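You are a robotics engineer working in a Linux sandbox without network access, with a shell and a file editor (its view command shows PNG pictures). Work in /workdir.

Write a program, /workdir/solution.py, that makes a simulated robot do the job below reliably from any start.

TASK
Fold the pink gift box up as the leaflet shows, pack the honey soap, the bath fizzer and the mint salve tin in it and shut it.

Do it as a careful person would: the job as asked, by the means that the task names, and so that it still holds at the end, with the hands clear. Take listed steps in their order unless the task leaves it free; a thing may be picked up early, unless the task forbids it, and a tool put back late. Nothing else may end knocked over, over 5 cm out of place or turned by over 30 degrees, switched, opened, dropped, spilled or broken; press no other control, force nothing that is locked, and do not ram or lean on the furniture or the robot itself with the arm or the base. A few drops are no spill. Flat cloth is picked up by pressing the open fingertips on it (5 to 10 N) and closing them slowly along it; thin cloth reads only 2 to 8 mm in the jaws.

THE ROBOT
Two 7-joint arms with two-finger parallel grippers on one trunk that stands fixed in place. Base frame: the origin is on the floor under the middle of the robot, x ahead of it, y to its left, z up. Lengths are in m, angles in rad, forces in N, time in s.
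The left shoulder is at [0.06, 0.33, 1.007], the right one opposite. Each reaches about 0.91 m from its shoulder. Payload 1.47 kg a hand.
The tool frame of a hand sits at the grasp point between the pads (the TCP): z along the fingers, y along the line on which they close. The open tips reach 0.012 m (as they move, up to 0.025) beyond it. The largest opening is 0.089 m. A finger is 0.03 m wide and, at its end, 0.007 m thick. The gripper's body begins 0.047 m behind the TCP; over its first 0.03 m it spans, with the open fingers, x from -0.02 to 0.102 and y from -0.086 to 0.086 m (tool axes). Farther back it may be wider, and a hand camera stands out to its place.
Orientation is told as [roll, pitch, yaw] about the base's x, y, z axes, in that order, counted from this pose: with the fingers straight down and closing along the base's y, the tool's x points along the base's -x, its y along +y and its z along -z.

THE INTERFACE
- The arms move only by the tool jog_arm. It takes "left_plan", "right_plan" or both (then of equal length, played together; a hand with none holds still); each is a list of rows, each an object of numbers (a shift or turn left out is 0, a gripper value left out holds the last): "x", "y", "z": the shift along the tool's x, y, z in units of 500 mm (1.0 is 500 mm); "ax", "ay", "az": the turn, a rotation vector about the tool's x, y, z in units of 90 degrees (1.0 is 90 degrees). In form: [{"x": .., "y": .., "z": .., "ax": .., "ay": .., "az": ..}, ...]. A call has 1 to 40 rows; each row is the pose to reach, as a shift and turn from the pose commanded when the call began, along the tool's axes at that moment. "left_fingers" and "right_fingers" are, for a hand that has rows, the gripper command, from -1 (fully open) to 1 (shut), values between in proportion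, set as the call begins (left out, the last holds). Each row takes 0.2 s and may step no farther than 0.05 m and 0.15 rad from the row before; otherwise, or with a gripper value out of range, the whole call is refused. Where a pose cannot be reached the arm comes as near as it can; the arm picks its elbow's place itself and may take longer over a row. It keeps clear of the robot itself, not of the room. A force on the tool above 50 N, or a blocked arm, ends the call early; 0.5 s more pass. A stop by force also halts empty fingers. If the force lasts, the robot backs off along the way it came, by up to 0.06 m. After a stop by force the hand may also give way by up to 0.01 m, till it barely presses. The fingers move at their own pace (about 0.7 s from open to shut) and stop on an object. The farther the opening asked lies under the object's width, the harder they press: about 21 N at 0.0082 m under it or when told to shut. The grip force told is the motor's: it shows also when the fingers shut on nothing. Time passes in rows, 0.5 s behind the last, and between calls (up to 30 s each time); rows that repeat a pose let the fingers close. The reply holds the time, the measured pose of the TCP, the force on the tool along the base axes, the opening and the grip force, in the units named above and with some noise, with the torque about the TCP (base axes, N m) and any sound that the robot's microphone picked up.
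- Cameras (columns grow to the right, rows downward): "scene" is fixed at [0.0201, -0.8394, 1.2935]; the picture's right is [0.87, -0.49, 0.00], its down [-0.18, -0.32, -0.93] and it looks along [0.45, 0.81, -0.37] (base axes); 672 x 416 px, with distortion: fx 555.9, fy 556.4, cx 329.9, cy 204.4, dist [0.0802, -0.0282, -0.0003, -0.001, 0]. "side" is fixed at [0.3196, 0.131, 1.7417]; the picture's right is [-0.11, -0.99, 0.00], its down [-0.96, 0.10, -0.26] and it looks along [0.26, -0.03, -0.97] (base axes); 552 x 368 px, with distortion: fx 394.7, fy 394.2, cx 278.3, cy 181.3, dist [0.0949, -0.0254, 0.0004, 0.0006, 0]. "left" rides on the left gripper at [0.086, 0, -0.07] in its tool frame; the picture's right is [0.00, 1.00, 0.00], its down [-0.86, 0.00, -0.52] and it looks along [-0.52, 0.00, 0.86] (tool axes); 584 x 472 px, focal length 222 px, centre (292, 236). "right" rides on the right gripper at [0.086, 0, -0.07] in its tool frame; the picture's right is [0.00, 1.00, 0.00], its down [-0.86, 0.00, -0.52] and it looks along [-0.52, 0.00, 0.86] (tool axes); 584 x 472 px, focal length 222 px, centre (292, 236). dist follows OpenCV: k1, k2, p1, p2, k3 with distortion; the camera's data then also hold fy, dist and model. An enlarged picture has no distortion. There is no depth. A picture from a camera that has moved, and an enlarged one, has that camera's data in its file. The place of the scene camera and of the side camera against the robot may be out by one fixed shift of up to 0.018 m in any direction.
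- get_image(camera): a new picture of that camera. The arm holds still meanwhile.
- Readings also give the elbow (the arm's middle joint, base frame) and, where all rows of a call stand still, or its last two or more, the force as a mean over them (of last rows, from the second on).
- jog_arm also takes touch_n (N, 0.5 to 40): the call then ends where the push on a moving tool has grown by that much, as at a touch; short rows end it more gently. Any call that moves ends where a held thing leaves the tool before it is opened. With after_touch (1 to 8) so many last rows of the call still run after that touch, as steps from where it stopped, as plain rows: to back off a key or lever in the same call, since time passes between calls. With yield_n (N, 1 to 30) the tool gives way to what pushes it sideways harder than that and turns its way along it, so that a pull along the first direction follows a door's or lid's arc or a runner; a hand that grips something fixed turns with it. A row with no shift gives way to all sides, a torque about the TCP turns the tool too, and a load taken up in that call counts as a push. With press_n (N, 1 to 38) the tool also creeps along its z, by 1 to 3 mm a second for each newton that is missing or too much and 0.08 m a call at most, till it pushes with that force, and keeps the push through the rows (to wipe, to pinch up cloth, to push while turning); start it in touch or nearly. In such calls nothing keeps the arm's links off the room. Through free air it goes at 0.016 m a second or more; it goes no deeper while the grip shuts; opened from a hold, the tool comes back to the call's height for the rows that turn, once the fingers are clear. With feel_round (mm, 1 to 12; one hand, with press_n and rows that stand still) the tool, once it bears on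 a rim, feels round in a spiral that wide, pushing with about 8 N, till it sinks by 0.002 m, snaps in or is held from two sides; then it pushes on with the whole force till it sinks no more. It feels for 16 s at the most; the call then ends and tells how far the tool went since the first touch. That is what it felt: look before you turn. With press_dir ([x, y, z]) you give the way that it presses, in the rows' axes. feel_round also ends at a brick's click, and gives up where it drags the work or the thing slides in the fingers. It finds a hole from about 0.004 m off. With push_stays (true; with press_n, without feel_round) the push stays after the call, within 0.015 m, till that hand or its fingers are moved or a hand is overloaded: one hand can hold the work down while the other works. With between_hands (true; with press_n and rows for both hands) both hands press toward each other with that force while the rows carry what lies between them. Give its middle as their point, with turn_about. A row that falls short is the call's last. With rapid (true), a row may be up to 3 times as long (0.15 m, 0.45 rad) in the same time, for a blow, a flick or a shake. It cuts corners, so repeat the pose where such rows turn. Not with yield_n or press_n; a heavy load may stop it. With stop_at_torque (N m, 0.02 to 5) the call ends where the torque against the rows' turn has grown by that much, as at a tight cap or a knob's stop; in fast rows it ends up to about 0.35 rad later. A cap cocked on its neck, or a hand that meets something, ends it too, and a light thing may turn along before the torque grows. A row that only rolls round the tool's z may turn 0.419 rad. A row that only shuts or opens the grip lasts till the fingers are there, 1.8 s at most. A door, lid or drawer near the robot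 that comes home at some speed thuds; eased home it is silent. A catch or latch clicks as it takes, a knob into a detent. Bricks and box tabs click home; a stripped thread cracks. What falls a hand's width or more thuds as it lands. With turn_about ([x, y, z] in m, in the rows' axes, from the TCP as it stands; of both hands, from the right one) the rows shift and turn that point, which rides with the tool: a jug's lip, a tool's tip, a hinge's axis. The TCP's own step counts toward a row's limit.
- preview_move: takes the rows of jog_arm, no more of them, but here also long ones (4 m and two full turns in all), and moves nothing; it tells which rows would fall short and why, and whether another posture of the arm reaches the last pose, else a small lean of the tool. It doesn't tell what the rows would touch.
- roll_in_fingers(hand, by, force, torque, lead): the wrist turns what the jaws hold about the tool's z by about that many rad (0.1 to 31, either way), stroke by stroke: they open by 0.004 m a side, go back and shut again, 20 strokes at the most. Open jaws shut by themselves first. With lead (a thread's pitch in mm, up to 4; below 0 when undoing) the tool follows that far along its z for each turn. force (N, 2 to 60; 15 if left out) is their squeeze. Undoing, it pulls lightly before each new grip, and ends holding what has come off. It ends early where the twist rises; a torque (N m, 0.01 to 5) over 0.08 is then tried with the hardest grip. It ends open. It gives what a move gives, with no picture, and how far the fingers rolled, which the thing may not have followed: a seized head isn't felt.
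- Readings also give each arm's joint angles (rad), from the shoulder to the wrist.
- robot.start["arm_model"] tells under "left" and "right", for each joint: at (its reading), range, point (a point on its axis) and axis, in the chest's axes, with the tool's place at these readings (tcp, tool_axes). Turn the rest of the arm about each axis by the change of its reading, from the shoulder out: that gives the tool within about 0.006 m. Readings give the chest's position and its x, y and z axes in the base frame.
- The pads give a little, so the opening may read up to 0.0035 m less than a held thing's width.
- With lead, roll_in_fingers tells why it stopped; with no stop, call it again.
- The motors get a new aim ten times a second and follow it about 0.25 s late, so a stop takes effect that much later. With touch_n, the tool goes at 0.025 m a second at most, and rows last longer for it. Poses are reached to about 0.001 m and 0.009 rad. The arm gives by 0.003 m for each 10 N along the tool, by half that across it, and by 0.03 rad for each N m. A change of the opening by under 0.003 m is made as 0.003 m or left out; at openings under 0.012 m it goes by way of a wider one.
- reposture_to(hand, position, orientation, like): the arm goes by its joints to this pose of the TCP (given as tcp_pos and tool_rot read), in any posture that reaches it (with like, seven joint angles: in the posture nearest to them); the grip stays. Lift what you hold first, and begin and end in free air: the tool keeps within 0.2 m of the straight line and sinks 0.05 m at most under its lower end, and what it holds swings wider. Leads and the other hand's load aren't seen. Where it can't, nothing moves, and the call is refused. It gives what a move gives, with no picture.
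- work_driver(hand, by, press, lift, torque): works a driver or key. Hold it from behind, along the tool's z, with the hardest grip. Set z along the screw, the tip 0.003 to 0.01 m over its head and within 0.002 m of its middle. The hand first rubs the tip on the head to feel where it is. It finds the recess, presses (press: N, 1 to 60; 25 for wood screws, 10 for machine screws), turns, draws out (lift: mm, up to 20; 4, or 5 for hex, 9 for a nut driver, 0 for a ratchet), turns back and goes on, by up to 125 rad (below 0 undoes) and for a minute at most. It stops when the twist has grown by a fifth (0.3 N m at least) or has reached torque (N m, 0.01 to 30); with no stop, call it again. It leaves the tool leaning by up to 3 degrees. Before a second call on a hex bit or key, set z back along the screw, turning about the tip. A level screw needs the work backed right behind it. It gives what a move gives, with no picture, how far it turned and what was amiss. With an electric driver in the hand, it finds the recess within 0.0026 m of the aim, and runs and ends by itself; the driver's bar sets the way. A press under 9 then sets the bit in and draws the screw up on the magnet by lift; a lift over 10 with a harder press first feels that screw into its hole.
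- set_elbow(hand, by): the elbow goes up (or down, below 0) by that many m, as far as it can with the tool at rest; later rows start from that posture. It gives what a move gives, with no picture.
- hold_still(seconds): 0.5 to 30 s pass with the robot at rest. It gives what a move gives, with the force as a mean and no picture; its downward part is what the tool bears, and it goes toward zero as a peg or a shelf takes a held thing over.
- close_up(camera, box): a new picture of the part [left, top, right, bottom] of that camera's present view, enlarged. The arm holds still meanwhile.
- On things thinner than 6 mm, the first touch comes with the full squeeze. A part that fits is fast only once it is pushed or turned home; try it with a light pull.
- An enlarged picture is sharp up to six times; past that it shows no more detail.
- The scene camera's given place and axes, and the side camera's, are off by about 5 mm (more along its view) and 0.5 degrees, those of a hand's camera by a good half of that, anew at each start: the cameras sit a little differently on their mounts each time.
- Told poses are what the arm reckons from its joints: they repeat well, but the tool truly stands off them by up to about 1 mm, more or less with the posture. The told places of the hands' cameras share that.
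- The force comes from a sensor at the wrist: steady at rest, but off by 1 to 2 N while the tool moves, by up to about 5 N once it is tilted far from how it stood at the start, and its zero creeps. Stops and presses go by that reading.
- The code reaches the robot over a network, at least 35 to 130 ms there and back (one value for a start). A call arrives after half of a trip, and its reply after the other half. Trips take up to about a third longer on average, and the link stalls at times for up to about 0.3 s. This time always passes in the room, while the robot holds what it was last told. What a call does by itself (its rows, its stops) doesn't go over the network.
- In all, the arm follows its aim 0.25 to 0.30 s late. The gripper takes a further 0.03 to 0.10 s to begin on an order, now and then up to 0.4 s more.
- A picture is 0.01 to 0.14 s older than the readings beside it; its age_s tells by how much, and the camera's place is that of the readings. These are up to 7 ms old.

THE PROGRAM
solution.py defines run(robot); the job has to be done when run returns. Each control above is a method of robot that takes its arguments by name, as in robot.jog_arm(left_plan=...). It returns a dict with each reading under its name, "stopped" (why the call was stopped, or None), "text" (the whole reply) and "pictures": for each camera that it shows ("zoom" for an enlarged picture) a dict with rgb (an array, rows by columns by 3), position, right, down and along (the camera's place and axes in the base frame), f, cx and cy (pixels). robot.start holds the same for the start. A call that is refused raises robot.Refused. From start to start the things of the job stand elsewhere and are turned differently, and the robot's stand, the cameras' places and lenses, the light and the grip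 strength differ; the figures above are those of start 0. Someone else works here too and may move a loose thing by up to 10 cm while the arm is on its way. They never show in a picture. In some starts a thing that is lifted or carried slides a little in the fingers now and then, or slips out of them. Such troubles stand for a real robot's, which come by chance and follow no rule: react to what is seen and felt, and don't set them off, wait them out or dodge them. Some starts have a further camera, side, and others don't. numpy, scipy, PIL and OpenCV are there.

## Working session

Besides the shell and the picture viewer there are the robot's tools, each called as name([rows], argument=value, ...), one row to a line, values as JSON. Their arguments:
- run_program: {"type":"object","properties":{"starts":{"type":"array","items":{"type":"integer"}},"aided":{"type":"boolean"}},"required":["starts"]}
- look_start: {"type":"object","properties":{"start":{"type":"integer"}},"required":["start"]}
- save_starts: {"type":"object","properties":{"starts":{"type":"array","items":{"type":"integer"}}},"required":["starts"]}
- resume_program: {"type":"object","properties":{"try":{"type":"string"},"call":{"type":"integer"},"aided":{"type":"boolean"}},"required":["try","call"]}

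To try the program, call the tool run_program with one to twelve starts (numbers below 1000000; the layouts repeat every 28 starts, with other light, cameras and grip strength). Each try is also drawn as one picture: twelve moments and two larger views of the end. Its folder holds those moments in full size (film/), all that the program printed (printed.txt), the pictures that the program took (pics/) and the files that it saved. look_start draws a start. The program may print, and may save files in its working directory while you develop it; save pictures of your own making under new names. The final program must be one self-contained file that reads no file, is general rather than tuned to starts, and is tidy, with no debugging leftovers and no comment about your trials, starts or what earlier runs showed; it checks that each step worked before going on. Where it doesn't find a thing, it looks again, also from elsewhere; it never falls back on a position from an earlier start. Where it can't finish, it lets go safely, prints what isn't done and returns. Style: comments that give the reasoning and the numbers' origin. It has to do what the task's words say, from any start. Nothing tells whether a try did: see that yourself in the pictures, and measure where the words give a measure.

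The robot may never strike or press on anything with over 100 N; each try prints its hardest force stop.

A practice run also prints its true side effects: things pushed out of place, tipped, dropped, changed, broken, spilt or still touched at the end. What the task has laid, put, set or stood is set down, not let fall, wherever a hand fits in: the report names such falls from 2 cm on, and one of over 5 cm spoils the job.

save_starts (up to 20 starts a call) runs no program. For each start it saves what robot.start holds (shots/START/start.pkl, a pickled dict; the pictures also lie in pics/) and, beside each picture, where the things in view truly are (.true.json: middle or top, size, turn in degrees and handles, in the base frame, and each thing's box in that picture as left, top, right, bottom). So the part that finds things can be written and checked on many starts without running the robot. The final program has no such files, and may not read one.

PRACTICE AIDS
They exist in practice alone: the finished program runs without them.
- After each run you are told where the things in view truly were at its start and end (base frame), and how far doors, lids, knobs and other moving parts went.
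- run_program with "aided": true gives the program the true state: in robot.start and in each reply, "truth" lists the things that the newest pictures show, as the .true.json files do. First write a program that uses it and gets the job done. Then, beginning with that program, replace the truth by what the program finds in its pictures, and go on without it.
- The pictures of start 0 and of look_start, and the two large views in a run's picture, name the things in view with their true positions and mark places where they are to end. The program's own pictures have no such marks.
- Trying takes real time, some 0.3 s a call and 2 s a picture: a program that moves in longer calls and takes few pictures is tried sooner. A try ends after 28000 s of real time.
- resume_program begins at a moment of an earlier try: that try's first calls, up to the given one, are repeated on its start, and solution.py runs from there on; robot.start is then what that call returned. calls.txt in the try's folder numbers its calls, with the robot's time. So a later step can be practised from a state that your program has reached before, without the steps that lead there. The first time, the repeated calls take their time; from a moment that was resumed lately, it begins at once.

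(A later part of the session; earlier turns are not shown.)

```bash
cd /workdir && sed -n 1,430p dev/src/f_job.py
```

```text
OPEN = 89
SIDE, FRONT_EAR, BACK_EAR, WING = ({s: (name, s) for s in (-1, 1)} for name in ('side', 'front ear', 'back ear', 'wing'))
CURLED, HALF_ROLLED = {'front': 25, 'rim': 26, 'inner': 12}, {'front': 52, 'rim': 48, 'inner': 55}
SHUT = {'back': 90, 'lid': 90, 'flap': 90}


def likely_shapes(crease):
    if crease == 'front':
        return [dict.fromkeys(CURLED, 0), CURLED, HALF_ROLLED]
    if crease == 'lid':
        return [SHUT] + [{'back': back, 'lid': lid, 'flap': flap} for back, lid, flap in (
            (20, 0, 70), (37, 0, 70), (50, 0, 70), (50, 25, 70), (50, 48, 70), (70, 55, 70), (85, 65, 70), (88, 78, 90),
            (88, 85, 20))]
    ear = -10, 30, 60, 87
    angles = {'side': (0, 15, 45, 70, 88), 'front ear': ear, 'back ear': ear, 'back': (0, 12, 19, 26, 33, 40, 47),
              'wing': (0, 45, 70, 88), 'flap': (0, 25, 48, 70)}
    return [{crease: angle} for angle in angles[crease if isinstance(crease, str) else crease[0]]]


def finger(rot, toward, width):
    return vec(0, np.sign(rot[:, 1] @ toward) * width / 2, tip_reach(width))


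def at_rest(angle):
    return 0.68 * (angle - 17)


def check(condition, complaint):
    if not condition:
        raise Trouble(complaint)


class Job:
    def __init__(self, robot):
        self.rig = Rig(robot)
        self.left, self.right = self.rig.hands
        self.goods, self.carried = goods(), None
        self.box, self.angles = Frame((600, 150, 740), 0), {}
        self.locked, self.unsure = set(), ()
        self.table = self.to_work = self.plan = None
        self.least_share = LIKELY

    # ---- places

    @property
    def level(self):
        return self.box.origin[2]

    @property
    def station(self):
        return Frame((515, 100, self.level), 0)

    @property
    def twist_place(self):
        return Frame((515, 150, self.level), 0)

    @property
    def last_place(self):
        return Frame((max(515, self.table.edge + 90), 100, self.level), 0)

    def box_is_at(self, place, degrees=5):
        return np.linalg.norm(self.box.origin - place.origin) < 20 and abs(self.box.yaw - place.yaw) < degrees

    def withdraw(self, *hands):
        for hand in hands:
            home = vec(430, 40 + 390 * hand.side, self.level + 260), upright(0)
            if np.linalg.norm(hand.aim[0] - home[0]) > 1:
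                hand.travel(home, height=self.level + 200)

    # ---- looking

    def work_on(self, *creases):
        self.unsure = creases
        self.angles = {name: 0 for crease in creases for name in likely_shapes(crease)[0]} | self.angles

    def fit(self, view, box):
        shapes = [shape for crease in self.unsure for shape in likely_shapes(crease)]
        unsure = {name for shape in shapes for name in shape}
        loose = {name: 8 if name in unsure else 2 for name in self.angles if name not in self.locked}
        best = Fit([view], box, self.angles, loose)
        for shape in shapes:
            fit = Fit([view], box, self.angles | {name: best.angles[name] for name in unsure} | shape, loose)
            if fit.score > best.score + 6 and fit.matched > best.matched + 3:
                best = fit
        return best

    def adopt(self, fit):
        self.box, self.angles = Frame(fit.box.origin, (fit.box.yaw + 100) % 360 - 100), fit.angles

    def locate(self, hand):
        view = hand.look()
        fit = self.fit(view, self.box)
        seen(self, hand, fit)  # DEV
        check(fit.share > self.least_share and np.linalg.norm(fit.box.origin - self.box.origin) < 20,
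              'the box is not where it was')
        self.adopt(fit)
        return view

    def over_box(self, hand, heading=0, height=180):
        point = self.box.origin + height * Z
        inward = hand.chain.points[0] - point
        point += inward * (1, 1, 0) * min(self.station.origin[0] + 60 - point[0], 0) / inward[0]
        hand.travel(hand.drawn_in((point, upright(heading))), height=self.level + 180)

    def find_box(self):
        self.withdraw(self.right)
        for heading, spread in ((0, 45), (-85, 180), (85, 180)):
            self.over_box(self.left, heading, 260)
            view = self.left.look()
            fit = self.fit(view, self.box)
            if fit.share < SURE:
                shapes = [{}] + [shape for crease in self.unsure[:1] for shape in likely_shapes(crease)]
                yaws = self.box.yaw + np.arange(-spread, spread + 1, 5)
                found = [Fit([view], search_box([view], self.angles | shape, self.box, yaws, 160), self.angles | shape)
                         for shape in shapes]
                fit = max(fit, self.fit(view, max(found, key=lambda f: f.score).box), key=lambda f: f.score)
            seen(self, self.left, fit)  # DEV
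            if fit.share > LIKELY:
                self.adopt(fit)
                for good in self.goods:
                    good.frame = good.find([view], self.level) or good.frame
                return
        raise Trouble('the box is not to be seen')

    def hunt(self, good):
        self.withdraw(self.left)
        for x, y, heading in ((520, -150, 0), (520, 60, 0), (620, -250, 90), (620, -100, -85), (480, -350, 180)):
            self.right.travel((vec(x, y, self.level + 300), upright(heading)), height=self.level + 250)
            frame = good.find([self.right.look()], self.level)
            if frame:
                return frame
        raise Trouble(f'the {good.name} is not to be seen')

    def look_round(self):
        views = []
        for ahead in (520, 590, 440):
            for heading in (85, -90):
                for hand in self.rig.hands:
                    hand.travel((vec(ahead, 65 + 235 * hand.side, 1100), upright(hand.side * heading)))
                views += [hand.look() for hand in self.rig.hands]
            fit = Fit(views, search_box(views, {}, self.box, range(0, 360, 5), 400), {}, height=30)
            seen(self, self.left, fit)  # DEV
            if fit.matched > 200:
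                self.adopt(Fit(views, fit.box, {}, mounts=self.rig.hands, height=30))
                return views
        raise Trouble('the flat box is not to be seen')

    def feel_table(self):
        hand = self.left
        self.find_box()
        hand.follow(raised(self.on_base(), 120), raised(self.on_base(), 30), opening=OPEN)
        check(hand.touch(-55 * Z), 'the table is not to be felt')
        hand.press(4, rows=4)
        level = hand.where((0, 0, tip_reach(hand.width)))[2] - 2 * MID
        hand.let_up(120)
        return level

    def survey(self):
        for hand in self.rig.hands:
            hand.mount = np.zeros(6)
        views = self.look_round()
        box = self.box
        fit = Fit(views, Frame((*box.origin[:2], self.feel_table()), box.yaw), {}, mounts=self.rig.hands)
        seen(self, self.left, fit)  # DEV
        check(fit.share > LIKELY, 'the pictures do not agree with the height of the table')
        self.adopt(fit)
        for good in self.goods:
            good.frame = good.find(views, self.level) or self.hunt(good)
        self.table = Table(views, self.box, self.goods)
        print('level', self.level, 'edge', self.table.edge, [h.mount for h in self.rig.hands])  # DEV
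        self.find_box()

    def calibrate(self):
        for hand in self.rig.hands:
            views = []
            for heading in (-85, 0, 85):
                self.over_box(hand, heading * hand.side)
                views.append(hand.look())
            before = hand.mount
            fit = Fit(views, self.box, {}, mounts=[hand])
            seen(self, hand, fit)  # DEV
            print('mount', hand.mount)  # DEV
            if fit.share < SURE:
                hand.mount = before
                raise Trouble('the box is not where it was')
            self.adopt(fit)
            self.withdraw(hand)

    # ---- the goods

    def grasp(self, good, heading, lean, frame=None):
        return placed((frame or good.frame).origin + 7 * Z, upright(heading) @ turn(Y, lean),
                      (-min(lean / 3, 10), 0, tip_reach(good.size[1])))

    def choose_grasp(self, good):
        others = [np.vstack([np.linspace(a, b, 8) for a, b in zip(s, np.roll(s, 2, axis=0))])
                  for s in [g.solid(g.frame)[0] for g in self.goods if g is not good]]
        near = np.vstack([edges(self.box, self.angles)[0], *others])
        near = near[near[:, 2] > self.level + 8]
        options = []
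        for heading in range(0, 360, 15) if good.round else good.frame.yaw + vec(0, 180):
            for lean in (0, 15, 30, 45):
                pose = self.grasp(good, heading, lean)
                if not (self.right.in_reach(pose) and self.right.in_reach(backed(pose, 100))):
                    continue
                for opening in (OPEN, good.size[1] + 16):
                    room = min(gap_to_hand(near, pose, opening),
                               self.table.read(self.table.to_obstacle, hand_points(pose, opening, 30)).min() + 15)
                    cost = lean + 5 * max(15 - room, 0) + (OPEN - opening) / 4
                    options.append((cost + abs(self.right.attitude(pose[1])[3] - 30) / 30, heading, lean, opening))
        for _, heading, lean, opening in sorted(options):
            if self.right.can_take(self.grasp(good, heading, lean)):
                return heading, lean, opening
        raise Trouble(f'the {good.name} is out of reach')

    def pick(self, good):
        hand = self.right
        self.withdraw(self.left)
        for attempt in range(6):
            heading, lean, opening = self.choose_grasp(good)
            hover = backed(self.grasp(good, heading, lean), 100)
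            hand.travel(hover, height=self.level + 130)
            hand.grip(OPEN)
            expected, good.frame = good.frame, good.find([hand.look()], self.level) or self.hunt(good)
            goodseen(self, good, heading, lean)  # DEV
            turned = (good.frame.yaw - expected.yaw + 90) % 180 - 90 if not good.round else 0
            if np.linalg.norm(good.frame.origin - expected.origin) > 15 or abs(turned) > 15 or hand.aim[0][2] > hover[0][2] + 5:
                continue
            good.hold = heading + turned, lean
            pose = self.grasp(good, *good.hold)
            hand.follow(backed(pose, 60), opening=opening, rest=1)
            if hand.follow(pose, step=5, touch_n=8, may_stop=True):
                hand.grip(0)
                rep(self, hand, 'grasp')  # DEV
                if abs(hand.width - good.size[1]) < 6:
                    hand.loaded, self.carried = True, good
                    return
                hand.grip(opening)
            hand.follow(backed(hand.aim, 100))
        raise Trouble(f'the {good.name} cannot be picked up')

    def set_down(self, frame):
        hand, good = self.right, self.carried

        def over(point, height):
            return self.grasp(good, frame.yaw, good.hold[1], Frame((*point[:2], height), 0))

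        card, way = edges(self.box, self.angles)[0], np.linspace(hand.aim[0], frame.origin, 40)
        near = np.linalg.norm(card[:, :2] - way[:, None, :2], axis=2) < good.radius + 35
        low = self.level + 28
        heights = np.maximum((near * card[:, 2]).max(axis=1) + 13, low)
        free = np.argmax(np.r_[heights > low, True])
        if free:
            hand.follow((vec(*hand.aim[0][:2], over(way[0], low)[0][2]), hand.aim[1]), step=12)
            hand.sweep(over(way[free - 1], low), step=25)
        if free < len(way):
            above = over(frame.origin, heights.max())
            hand.follow((vec(*hand.aim[0][:2], above[0][2]), hand.aim[1]), step=20)
            hand.sweep(above, step=25)
        rep(self, hand, 'above')  # DEV
        pose = over(frame.origin, frame.origin[2])
        hand.follow(raised(pose, 16), step=5, touch_n=6)
        hand.touch(-22 * Z, 2.5)
        rep(self, hand, 'down')  # DEV
        check(abs(hand.width - good.size[1]) < 8, f'the {good.name} slipped out of the fingers')
        hand.loaded, self.carried, good.frame = False, None, frame
        hand.grip(good.size[1] + 10)
        hand.follow(backed(hand.aim, 30), backed(hand.aim, 100), step=15)

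    def put_aside(self):
        table, good = self.table, self.carried
        room = np.minimum(self.to_work, table.to_rim - 10)
        for other in self.goods:
            if other is not good:
                room = np.minimum(room, table.distances(table.painted(other.solid(other.frame))) - 15)
        reach = np.linalg.norm(table.grid[..., :2] - self.right.chain.points[0][:2], axis=2)
        cost = (np.linalg.norm(table.grid - good.frame.origin, axis=2) + 30 * np.maximum(good.radius + 30 - room, 0)
                + 30 * np.maximum(abs(reach - 540) - 130, 0))
        spot = table.grid[np.unravel_index(cost.argmin(), cost.shape)]
        self.set_down(Frame((*spot[:2], self.level), 45))

    def clear_way(self, frames, margin):
        table = self.table
        frames = frames + between(self.station, self.last_place)
        front = self.station.point([(x, y, 0) for x in (-45, 45) for y in (-225, 0)])
        self.to_work = table.distances(table.painted([front, *[s for f in frames for s in slabs(f, {})]]))
        in_the_way = [good for good in self.goods if table.read(self.to_work, good.solid(good.frame)[0]).min() < margin]
        for good in in_the_way:
            self.pick(good)
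            self.put_aside()
        if in_the_way:
            self.find_box()

    def is_packed(self, good):
        x, y, _ = self.box.local(good.solid(good.frame)[0]).T
        return abs(x).max() < 77 and y.min() > -65 and y.max() < 80 and all(
            good.overlap(good.frame, other, other.in_berth(self.box)) < 80 for other in self.goods if other is not good)

    def look_into_box(self):
        self.over_box(self.right)
        view = self.locate(self.right)
        for good in self.goods:
            frame = good.find([view], self.level)
            good.frame = frame or (self.hunt(good) if self.is_packed(good) else good.frame)
            print(good.name[:5], self.box.local(good.frame.origin)[:2], f'{good.share:.2f}', self.is_packed(good))  # DEV

    def pack(self):
        self.fetch(self.last_place)
        self.withdraw(self.left)
        for attempt in range(7):
            self.look_into_box()
            waiting = [good for good in self.goods if not self.is_packed(good)]
            if not waiting:
                return
            good = min(waiting, key=lambda g: abs(self.box.local(g.frame.origin)).max() > HALF_X)
            self.pick(good)
            if good.hold[1] > 15:
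                self.put_aside()
                self.pick(good)
            self.set_down(good.in_berth(self.box))
        raise Trouble('the goods do not stay in their places in the box')

    # ---- moving the flat box

    def on_base(self):
        return placed(self.box.point((0, 0, 2 * MID)), upright(0), (0, 0, tip_reach(OPEN)))

    def plan_first_lift(self):
        """Where to raise the first side, with which hand, and toward which end of the box that hand's camera points."""
        table, yaw, goal = self.table, self.box.yaw, self.twist_place
        places = self.station.origin + 10 * np.array([(x, y - 8, 0) for x, y in np.ndindex(16, 28)])
        corners = np.vstack([slab[::2] for slab in slabs(Frame((0, 0, 0), 0), {})])
        cost = np.linalg.norm(places - self.station.origin, axis=1)
        for t in np.linspace(0, 1, 30):
            for middle, turned in ((self.box.origin + t * (places - self.box.origin), yaw),
                                   (places + t * (goal.origin - places), (1 - t) * yaw)):
                room = table.read(table.to_obstacle, middle[:, None] + corners @ turn(Z, turned).T)
                cost += np.maximum(20 - room.reshape(len(places), -1).min(axis=1), 0)
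        for choice in np.r_[cost, cost + 40].argsort():
            place = Frame(places[choice % len(places)], yaw)
            lifter, holder = self.rig.hands[::1 if choice < len(places) else -1]
            end = lifter.side * (1 if cosd(yaw) > 0 else -1)
            if (place.point((-146, 20 * end, 0))[0] > table.edge + 16
                    and holder.can_take(raised(self.holding(-end, 40, place), 40))
                    and all(lifter.can_take(self.side_grip(-1, end, a, place)) for a in (75, 90))):
                print('plan', place.origin, yaw, lifter.name, end)  # DEV
                return place, lifter.name, end
        raise Trouble('there is no room to fold the box')

    def lay_out(self):
        hand = self.left
        self.plan = self.plan_first_lift()
        place = self.plan[0]
        for attempt in range(6):
            self.clear_way(between(self.box, place) + between(place, self.twist_place), 12 if attempt else 20)
            check(abs(self.box.yaw - place.yaw) < 12, 'the box has turned')
            way = place.origin - self.box.origin
            if np.linalg.norm(way) < 8:
                return
            hand.follow(raised(self.on_base(), 120), raised(self.on_base(), 25), opening=OPEN)
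            hand.approach(raised(self.on_base(), 2))
            hand.press(8)
            hand.shift(1.03 * way, step=8, press_n=8)
            hand.let_up(20)
            self.box = Frame(self.box.origin + way, self.box.yaw)
            self.find_box()
        raise Trouble('the flat box does not slide')

    # ---- holding the box

    def holding(self, end, offset, box=None):
        box = box or self.box
        askew = (box.yaw + 90) % 180 - 90
        rot = turn(Z, np.clip(np.clip(askew, -15, 25) - askew, -25, 25)) @ tool(vec(0, -end * sind(33), -cosd(33)), end * Y)
        return box.pose((0, end * offset, 13), rot, (0, 0, tip_reach(OPEN)))

    def hold_base(self, hand, end, newtons, offset=40, brace=(0, 0, 0)):
        spot = self.holding(end, offset)
        hand.travel(raised(spot, 130), height=self.level + 150)
        hand.follow(raised(spot, 80), raised(spot, 55), opening=OPEN)
        hand.approach(spot)
        hand.press(newtons)
        for _ in range(4):
            sideways = hand.force * vec(1, 1, 0) + self.box.rot @ brace
            if np.linalg.norm(sideways) < 2.5:
                break
            hand.press(newtons, rows=3, shift=sideways / 1.8)
        rep(self, hand, 'hold')  # DEV

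    def leave_base(self, hand, end):
        hand.let_up(15)
        hand.follow(*[(hand.aim[0] + self.box.rot @ vec(0, end * y, z), hand.aim[1]) for y, z in ((60, 90), (140, 140))])

    def clamp(self, hand, what):
        hand.grip(0)
        rep(self, hand, 'pinch')  # DEV
        check(1.5 < hand.width < 12, f'the fingers missed the {what}')
        hand.loaded = True

    def take(self, hand, grip, opening, what, then=()):
        hand.travel(backed(grip(), 70), [grip(), *then], height=self.level + 100)
        hand.grip(opening)
        self.locate(hand)
        hand.follow(backed(grip(), 70), backed(grip(), 40), step=15)
        hand.approach(grip())
        self.clamp(hand, what)

    def crease(self, hand, grip, start, angle, seconds):
        hand.follow(*[grip(a) for a in np.linspace(start, angle, 24)[1:]])
        self.rig.wait(seconds)
        rep(self, hand, 'twisted')  # DEV
        check(hand.width > 1.5, 'the card slipped out of the fingers')
        hand.follow(*[grip(a) for a in np.linspace(angle, at_rest(angle), 10)[1:]])

    def let_go(self, hand, away=75):
        hand.loaded = False
        hand.grip(24)
        hand.follow(backed(hand.aim, away))
        rep(self, hand, 'free')  # DEV

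    def carry(self, hand, grip, goal):
        hand.follow(*[grip(frame) for frame in between(self.box, goal)[1:]], step=15)
        self.box = goal
        rep(self, hand, 'carried')  # DEV

    def side_grip(self, side, end, angle, box=None):
        return pinch(box or self.box, {SIDE[side]: angle}, SIDE[side], (side * (HALF_X + 32), end * 20), -side * X, end * Y)
```

```bash
cd /workdir && sed -n 430,885p dev/src/f_job.py
```

```text
    def take_side(self, hand, side, end):
        angle = np.clip(self.angles[SIDE[side]] + 12, 76, 88)
        self.take(hand, lambda: self.side_grip(side, end, angle), 46 if angle > 76 else 62, 'side')
        hand.follow(self.side_grip(side, end, 88), step=8)

    def carry_by_side(self, hand, end, goal):
        self.carry(hand, lambda frame: self.side_grip(-1, end, 88, frame), goal)

    def take_first_side(self, goal):
        for hand, end in ((self.left, 1), (self.left, -1), (self.right, -1), (self.right, 1)):
            if all(hand.can_take(self.side_grip(-1, end, 88, frame)) for frame in between(self.box, goal)[::6]):
                self.withdraw(*[other for other in self.rig.hands if other is not hand])
                self.take_side(hand, -1, end)
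                return hand, end
        raise Trouble('the box is out of reach')

    def front_grip(self, box=None):
        return (box or self.box).pose((0, -78.2, 20), tool(-Z, X), (0, 0, tip_reach(10)))

    def carry_by_front(self, goal):
        if not self.right.loaded:
            self.withdraw(self.left)
            self.take(self.right, self.front_grip, 30, 'front wall')
        self.carry(self.right, lambda frame: raised(self.front_grip(frame), 0.5), goal)

    def fetch(self, goal):
        if 'front' not in self.locked:
            self.clear_way(between(self.box, goal), 3)
        if self.box_is_at(goal):
            return
        if 'front' in self.locked:
            hand = self.right
            self.carry_by_front(goal)
        else:
            hand, end = self.take_first_side(goal)
            self.carry_by_side(hand, end, goal)
        self.let_go(hand, 90)
        self.locate(hand)
        self.withdraw(hand)

    # ---- the sides

    def edge_lift(self, hand, crease, hinge, out, length, rise, ease, camera):
        """Raise a flat flap by the friction of one fingertip on its cut edge; ends beside the raised edge."""
        newtons, rot = 13, tool(-out * sind(5) - Z * cosd(5), camera)
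        tip = finger(rot, out, 40)

        def at(reach, height):
            return self.box.pose(hinge + reach * out + height * Z, rot, tip)

        def push():
            return (hand.force - zero) @ self.box.rot @ out

        def height():
            return self.box.local(hand.where(tip))[2]

        for attempt in range(4):
            hand.follow(at(length + 6, 90), opening=40, rest=1)
            self.locate(hand)
            if self.angles.get(crease, 0) > 11:
                break
            self.work_on(crease)
            hand.follow(at(length + 6, 30))
            hand.approach(at(length + 6, 7))
            hand.follow(rest=3)
            zero = hand.force
            hand.touch(-11 * Z)
            reach, level = length - newtons / 2, height() - 0.5
            for _ in range(4):
                hand.follow(at(reach, level), step=3, rest=2)
                if push() > newtons - 1:
                    break
                reach -= (newtons - push()) / 1.8
            rep(self, hand, 'in', tip)  # DEV
            while push() > 0.3 * newtons and height() < rise:
                level += 3.3
                reach -= 3.3 * np.tan(np.arcsin((height() + MID) / length)) + np.clip((newtons - push()) / 2.5, -1.5, 1.5)
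                hand.follow(at(reach, level), step=1.2, rest=1)
            if push() > 0.3 * newtons:
                rep(self, hand, 'lifted', tip)  # DEV
                self.rig.wait(3)
                hand.follow(at(ease, rise + 0.3), step=4)
                break
            rep(self, hand, 'SLIPPED', tip)  # DEV
            hand.follow(at(length + 6, height() + 3), step=4)
        else:
            raise Trouble('a panel does not lift off the table')
        hand.follow(at(length + 6, 0.6 * rise), at(length + 6, 2), step=4)
        rep(self, hand, 'set')  # DEV
        return at

    def raise_side(self, lifter, holder, side, end):
        lifter.travel(self.box.pose((side * 120, end * 120, 160), tool(-Z, end * Y)), height=self.level + 160)
        self.locate(lifter)
        self.hold_base(holder, -end, 34, brace=4 * side * X)
        at = self.edge_lift(lifter, SIDE[side], vec(side * HALF_X, end * 20, 0), side * X, 49.2, 33, 36, end * Y)
        lifter.follow(*[at(46 * cosd(a) + MID * sind(a), 49.2 * sind(a) - 8.5 - a / 7) for a in range(15, 91, 3)], step=4)
        lifter.follow(self.side_grip(side, end, 90), step=5, opening=14)
        self.clamp(lifter, 'side')
        self.leave_base(holder, -end)

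    def crease_side(self, hand, side, end, angle=149):
        self.crease(hand, lambda a: self.side_grip(side, end, a), 90, angle, 12)
        ears = -10 if angle > 140 else 0
        self.angles |= {SIDE[side]: at_rest(angle) - 2, FRONT_EAR[side]: ears, BACK_EAR[side]: ears}

    def leave_side(self, hand, side):
        self.let_go(hand, 90)
        self.locate(hand)
        check(self.angles[SIDE[side]] > 80, 'a side does not stay up')
        self.unsure = ()

    def first_side(self):
        if self.angles.get(SIDE[-1], 0) < 48:
            if not self.box_is_at(self.plan[0], 12):
                self.lay_out()
            _, lifter, end = self.plan
            hand, holder = self.rig.hands[::1 if lifter == 'left' else -1]
            self.withdraw(holder)
            self.raise_side(hand, holder, -1, end)
            self.withdraw(holder)
        else:
            self.clear_way(between(self.box, self.twist_place), 3)
            hand, end = self.take_first_side(self.twist_place)
        self.carry_by_side(hand, end, self.twist_place)
        if hand is self.right:
            self.crease_side(hand, -1, end, 122)
            self.let_go(hand)
            hand, end = self.take_first_side(self.twist_place)
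            self.carry_by_side(hand, end, self.twist_place)
        self.crease_side(hand, -1, end)
        self.carry_by_side(hand, end, self.station)
        self.leave_side(hand, -1)

    def second_side(self):
        self.fetch(self.station)
        if self.angles.get(SIDE[1], 0) < 48:
            self.raise_side(self.left, self.right, 1, 1)
        else:
            self.take_side(self.left, 1, 1)
        self.crease_side(self.left, 1, 1)
        self.leave_side(self.left, 1)

    # ---- the ears and the front wall

    def fold_ear(self, hand, side, end):
        ear = (BACK_EAR if end > 0 else FRONT_EAR)[side]
        if ear in self.locked:
            return
        start, opening = (40, 80) if ear in self.unsure else (-10, 36)

        def grip(angle=start):
            return pinch(self.box, {SIDE[side]: 88.5, ear: angle}, ear, (side * (HALF_X + 21), end * (EAR_Y + 36)),
                         -side * X, -side * end * Y)

        self.take(hand, grip, opening, 'ear', [grip(70)])
        self.work_on(ear)
        self.crease(hand, grip, start, 146, 10)
        self.let_go(hand)
        self.angles[ear] = 87
        self.locate(hand)
        check(self.angles[ear] > 72, 'an ear does not stay in')
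        self.angles[ear], self.unsure = 87, ()
        self.locked.add(ear)

    def front_ears(self):
        self.fetch(self.station)
        self.hold_base(self.left, 1, 20, offset=100)
        for side in (1, -1):
            self.fold_ear(self.right, side, -1)
        self.right.travel(self.box.pose((0, -160, 140), tool(-Z, X)))
        self.left.let_up(15)
        self.rig.clicks = 0

    def astride(self, inner, lean, width, x=0):
        rot = tool(Y * sind(lean) - Z * cosd(lean), X)
        return self.box.pose((x, *inner), rot, finger(rot, Y, width))

    def curl_front(self, hand):
        at = self.edge_lift(hand, 'front', vec(0, -130.6, 0), -Y, 53.6, 38, 46, X)
        hand.follow(*[at(np.interp(a, (8, 30), (98, 95)) * cosd(a) - WALL, 98 * sind(a) - 11 - a / 7)
                      for a in range(8, 93, 4)], step=4)
        rep(self, hand, 'arc')  # DEV
        self.rig.wait(5)
        hand.follow(at(-10, 74), at(36, 62), at(60, 62), at(60, 110), step=12)
        rep(self, hand, 'free')  # DEV
        self.angles |= CURLED

    def roll_over(self, hand):
        def spread(*steps):
            for inner, outer in steps:
                span = vec(*inner) - outer
                width, lean = np.linalg.norm(span), np.degrees(np.arctan2(span[1], span[0]))
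                hand.follow(self.astride(inner, lean, width), step=3, swing=4, opening=width)
            rep(self, hand, 'rolled', finger(hand.aim[1], Y, hand.width))  # DEV

        hand.follow(self.astride((-175, 110), 45, 50), opening=50)
        hand.follow(*[self.astride(p, 45, 50) for p in ((-175, 60), (-146, 62), (-114, 80))], step=8)
        self.angles |= HALF_ROLLED
        spread(((-92, 74), (-114, 44)), ((-76, 66), (-93, 40)), ((-71, 61), (-84, 37)), ((-68, 56), (-83, 32)),
               ((-66, 51), (-83, 27)), ((-66, 47), (-83, 23)))
        self.rig.wait(8)
        spread(((-58, 50), (-83, 27)), ((-38, 46), (-83, 32)), ((-38, 32), (-83, 28)), ((-46, 20), (-83, 20)),
               ((-52, 15), (-83, 15)), ((-58, 11), (-83, 11)))
        self.rig.wait(4)
        for y, width in ((-63, 20), (-68, 15), (-73, 0), (-77, 0), (-81, 0), (-85, 0)):
            hand.follow(self.astride((y, 10), 0, max(width, 10)), step=3, opening=width, rest=3)
            if hand.width < 10.5:
                break
        rep(self, hand, 'squeezed', finger(hand.aim[1], Y, hand.width))  # DEV
        hand.press(30)
        rep(self, hand, f'clicks {self.rig.clicks}', finger(hand.aim[1], Y, hand.width))  # DEV
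        hand.let_up(0)
        hand.grip(30)
        hand.let_up(60)
        hand.follow(self.astride((-78, 75), 0, 0), opening=0, rest=3)
        hand.follow(self.astride((-78, 57), 0, 0))
        hand.press(18)
        rep(self, hand, f'clicks {self.rig.clicks}', (0, 0, tip_reach(0)))  # DEV
        hand.let_up(50)

    def front_wall(self):
        hand = self.right
        if self.rig.clicks < 2:
            self.fetch(self.station)
            hand.travel(self.box.pose((0, -190, 140), tool(-Z, X)))
            self.hold_base(self.left, 1, 34)
            if self.angles.get('front', 0) < 18:
                self.curl_front(hand)
            self.locate(hand)
            check(self.angles['front'] > 14, 'the front wall does not stay curled')
            self.roll_over(hand)
            self.leave_base(self.left, 1)
        check(self.rig.clicks >= 2, 'the tabs of the front wall did not click home')
        self.locked |= {*CURLED, *SIDE.values()}
        self.angles |= dict.fromkeys(self.locked, 90)
        self.unsure = ()

    def back_ears(self):
        hand = self.right
        self.fetch(self.station)
        hand.travel(raised(self.front_grip(), 85))
        self.locate(hand)
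        hand.follow(self.astride((-78, 100), 40, 0, 30), opening=0)
        hand.approach(self.astride((-78, 60), 40, 0, 30))
        hand.press(12)
        rep(self, hand, 'rim', (0, 0, tip_reach(0)))  # DEV
        for side in (1, -1):
            self.fold_ear(self.left, side, 1)
        hand.let_up(40)

    # ---- the back wall and the lid

    def flap_grip(self, back, lid=0, angle=0, box=None):
        return pinch(box or self.box, {'back': back, 'lid': lid, 'flap': angle}, 'flap', (0, 300), -Y, X)

    def view_lid(self, part):
        self.work_on('back', part)
        x = 82 * part[1] if part in WING.values() else 0
        self.left.travel(self.box.pose((x, 190, 280), upright(90)), height=self.level + 220)
        self.locate(self.left)

    def back_wall(self):
        left, right = self.left, self.right
        self.carry_by_front(self.station)
        self.work_on('back')
        tipped = [self.box.tipped(vec(0, -83, 0), angle) for angle in (0, 5, 10, 15)]
        box, start = tipped[-1], self.angles['back']
        try:
            right.follow(*[self.front_grip(frame) for frame in tipped[1:]], swing=3)
            rep(self, right, 'tipped')  # DEV
            grip = self.flap_grip(start - 2, -1, 0, box)
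            left.travel(backed(grip, 60), [grip], height=self.level + 130)
            left.grip(50)
            left.approach(grip)
            self.clamp(left, 'flap')
            left.follow(*[backed(self.flap_grip(a, box=box), 2) for a in np.linspace(start, 90, 19)[1:]], step=12)
            self.rig.wait(10)
            rep(self, left, 'raised')  # DEV
            left.follow(*[self.flap_grip(a, box=box) for a in range(85, 45, -5)], step=15)
        finally:
            self.let_go(left)
            right.follow(*[self.front_grip(frame) for frame in tipped[-2::-1]], swing=3)
        rep(self, right, 'level')  # DEV
        self.angles |= {'back': 37, 'lid': 0}
        self.view_lid('flap')
        check(self.angles['back'] > 28, 'the back wall does not stay up')

    def crease_on_lid(self, name, grip, opening, back, angle, before=None):
        """Pinch a part of the raised lid, lower the lid to back and crease the part."""
        self.work_on('back', name)
        hand, start, hung = self.left, self.angles[name], self.angles['back']
        back = min(back, hung)
        before = before or backed(grip(hung, start), 60)
        hand.travel(before, [grip(hung, start), grip(back, (start + angle) / 2)], height=self.level + 210)
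        hand.grip(opening)
        hand.approach(grip(hung, start))
        self.clamp(hand, 'lid')
        hand.follow(*[grip(b, start) for b in np.linspace(hung, back, 4)[1:]], step=15)
        self.crease(hand, lambda a: grip(back, a), start, angle, 10 if angle > 130 else 6)
        self.let_go(hand)
        self.angles |= {name: at_rest(angle), 'back': min(back + 2, hung)}
        self.view_lid(name)

    def wing_grip(self, side, slant):
        way = -Y * cosd(slant) - side * X * sind(slant)
        return lambda back, angle: pinch(self.box, self.angles | {'back': back, WING[side]: angle}, WING[side],
                                         (side * 114.5, 240), way, -side * X)

    def lid_parts(self):
        if not self.right.loaded:
            self.carry_by_front(self.station)
            self.view_lid(self.unsure[-1])
        self.angles = dict.fromkeys(WING.values(), 0) | self.angles
        for side in (1, -1):
            if self.angles[WING[side]] < 58:
                before = backed(self.wing_grip(side, 8)(self.angles['back'], self.angles[WING[side]]), 60)
                self.crease_on_lid(WING[side], self.wing_grip(side, 18), 60, 90, 120, before)
                check(self.angles[WING[side]] > 58, 'a wing does not stay up')
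        for side in (-1, 1, -1, 1):
            if self.angles[WING[side]] < 82:
                self.crease_on_lid(WING[side], self.wing_grip(side, 68), 40, 25, 150)
        check(min(self.angles[wing] for wing in WING.values()) > 75, 'a wing does not stay up')
        if self.angles['flap'] < 55:
            self.crease_on_lid('flap', lambda back, angle: self.flap_grip(back, self.angles['lid'], angle), 60, 20, 122)
        check(self.angles['flap'] > 55, 'the flap does not stay up')
        self.carry_by_front(self.last_place)
        self.let_go(self.right, 100)
        self.unsure = ()

    # ---- shutting

    def lid_hand(self, spot, lean, width=OPEN):
        rot = tool(-Y * sind(lean) - Z * cosd(lean), X)
        return self.box.pose((0, *spot), rot, finger(rot, -Y, width))

    def on_lid(self, ajar, gap=0):
        lean = min(40, ajar + 7)
        reach = (OPEN * cosd(lean) - MID - gap) / cosd(ajar) if ajar <= 33 else np.interp(ajar, (33, 80), (73, 95))
        clear = MID + 6.3 * max(0, sind(ajar - lean))
        return self.lid_hand((HALF_Y - reach * cosd(ajar) + clear * sind(ajar),
                              MID + WALL + reach * sind(ajar) + clear * cosd(ajar)), lean)

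    def tucker(self, y, z):
        rot = tool(Y * sind(55) - Z * cosd(55), X)
        return self.box.pose((0, y, z), rot, (0, 6.3 * np.sign(rot[2, 1]), tip_reach(0)))

    def swing_lid(self, hand):
        hand.follow(self.lid_hand((325, 25), 40, 0), opening=0)
        self.work_on('lid')
        for width, angles in ((0, range(8, 33, 4)), (OPEN, range(48, 89, 4))):
            hand.grip(width)
            hand.follow(*[self.lid_hand((HALF_Y + 5 + r * cosd(a), MID + r * sind(a)), 40, width)
                          for a in angles for r in [np.interp(a, (32, 65, 88), (185, 178, 145))]], step=12)
            rep(self, hand, 'arc')  # DEV
        hand.follow(*[self.on_lid(a, 5) for a in (80, 75, 70, 60, 55, 50, 45, 40, 35)], step=6)

    def right_back_wall(self, hand):
        hand.follow(self.lid_hand((150, 63), 50, 30), opening=30, step=20)
        hand.follow(self.lid_hand((66, 63), 50, 30), step=5)
        rep(self, hand, 'wall')  # DEV
        for width, lean, height in ((45, 47, 39), (60, 44, 38), (75, 42, 37), (OPEN, 40, 36)):
            tip = 86 - width * cosd(lean), height + width * sind(lean)
            hand.follow(self.lid_hand(tip, lean, width), opening=width, step=4)
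            rep(self, hand, 'spread')  # DEV

    def is_shut(self):
        self.withdraw(self.right)
        self.over_box(self.left, 0, 240)
        view = self.locate(self.left)
        print('mismatch', view.mismatch(self.box, self.angles | SHUT), self.angles['back'] + self.angles['lid'])  # DEV
        return self.angles['back'] + self.angles['lid'] > 174 and view.mismatch(self.box, self.angles | SHUT) < 0.02

    def shut_lid(self):
        left, right = self.left, self.right
        if 'lid' in self.unsure and self.is_shut():
            return
        self.fetch(self.last_place)
        self.withdraw(left)
        right.travel(self.box.pose((0, -90, 150), tool(-Z, X)))
        self.locate(right)
        right.sweep(self.tucker(-130, 110), opening=0)
        right.follow(self.tucker(-100, 45), self.tucker(-84, 40), step=12)
        left.travel(self.lid_hand((325, 150), 40, 0), height=self.level + 240)
        if self.angles['lid'] > 20:
            self.right_back_wall(left)
        else:
            self.swing_lid(left)
        left.follow(*[self.on_lid(a, 5) for a in (32, 27, 22)], step=6)
        rep(self, left, 'ajar')  # DEV
        right.follow(self.tucker(-105, 45), self.tucker(-108, 88), self.tucker(-88, 89), step=10)
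        self.box = Frame(self.box.point((0, 5, 0)), self.box.yaw)
        right.follow(self.tucker(-80, 86), self.tucker(-72, 83), self.tucker(-63, 80), step=3)
        rep(self, right, 'pushed')  # DEV
        for ajar, y, z in ((19, -63, 72), (16, -64, 66), (13, -67, 65), (10, -70, 65)):
            left.follow(self.on_lid(ajar), step=3)
            right.follow(self.tucker(y, z), step=3)
            rep(self, right, f'down {ajar} L{left.force}')  # DEV
        right.follow(self.tucker(-100, 70), self.tucker(-140, 110), step=10)
        for ajar in (6, 2, 0):
            left.follow(self.on_lid(ajar, 1), step=2)
            rep(self, left, f'home {ajar}')  # DEV
        self.rig.wait(5)
        left.let_up(10)
        left.shift(165 * Z)
        rep(self, left, 'up')  # DEV
        self.angles |= SHUT
        check(self.is_shut(), 'the lid does not stay shut')

    # ---- the whole job

    def release(self, hand):
        hand.loaded = False
        with suppress(Trouble):
            hand.let_up(3)
        hand.follow(opening=min(hand.width + 22, OPEN), rest=3, may_stop=True)
        hand.follow(backed(hand.aim, 80), step=15, may_stop=True)

    def free_hands(self):
        good = self.carried
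        if good and abs(self.right.width - good.size[1]) < 8:
            with suppress(Trouble):
                self.set_down(Frame(good.frame.origin, good.hold[0]))
        self.carried = None
        for hand in self.rig.hands:
            if hand.aim[0][2] < self.level + 255 or hand.loaded:
                with suppress(Trouble):
                    self.release(hand)
        for hand in self.rig.hands:
            with suppress(Trouble):
                self.withdraw(hand)

    def do(self, step):
        for attempt in range(6):
            self.least_share = LIKELY if attempt < 2 else PASSABLE
            try:
                if attempt and self.table:
                    self.find_box()
                    self.withdraw(self.left)
                step()
                return True
            except Exception as trouble:
                print(f'Trouble: {trouble}. Letting go.')
                print('TROUBLE', step.__name__, '' if isinstance(trouble, Trouble) else traceback.format_exc()[-700:], angs(self.rig))  # DEV
                self.free_hands()
        return False

    def steps(self):
        return [(self.survey, 'find the box and the goods'),
                (self.lay_out, 'lay the box out'), (self.calibrate, 'check the cameras against the box'),
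                (self.first_side, 'fold up the first side'), (self.second_side, 'fold up the second side'),
                (self.front_ears, 'fold in the front ears'), (self.front_wall, 'roll the front wall over'),
                (self.back_ears, 'fold in the back ears'), (self.back_wall, 'raise the back wall'),
                (self.lid_parts, 'fold the wings and the flap'), (self.pack, 'pack the goods'),
                (self.shut_lid, 'shut the lid')]
```

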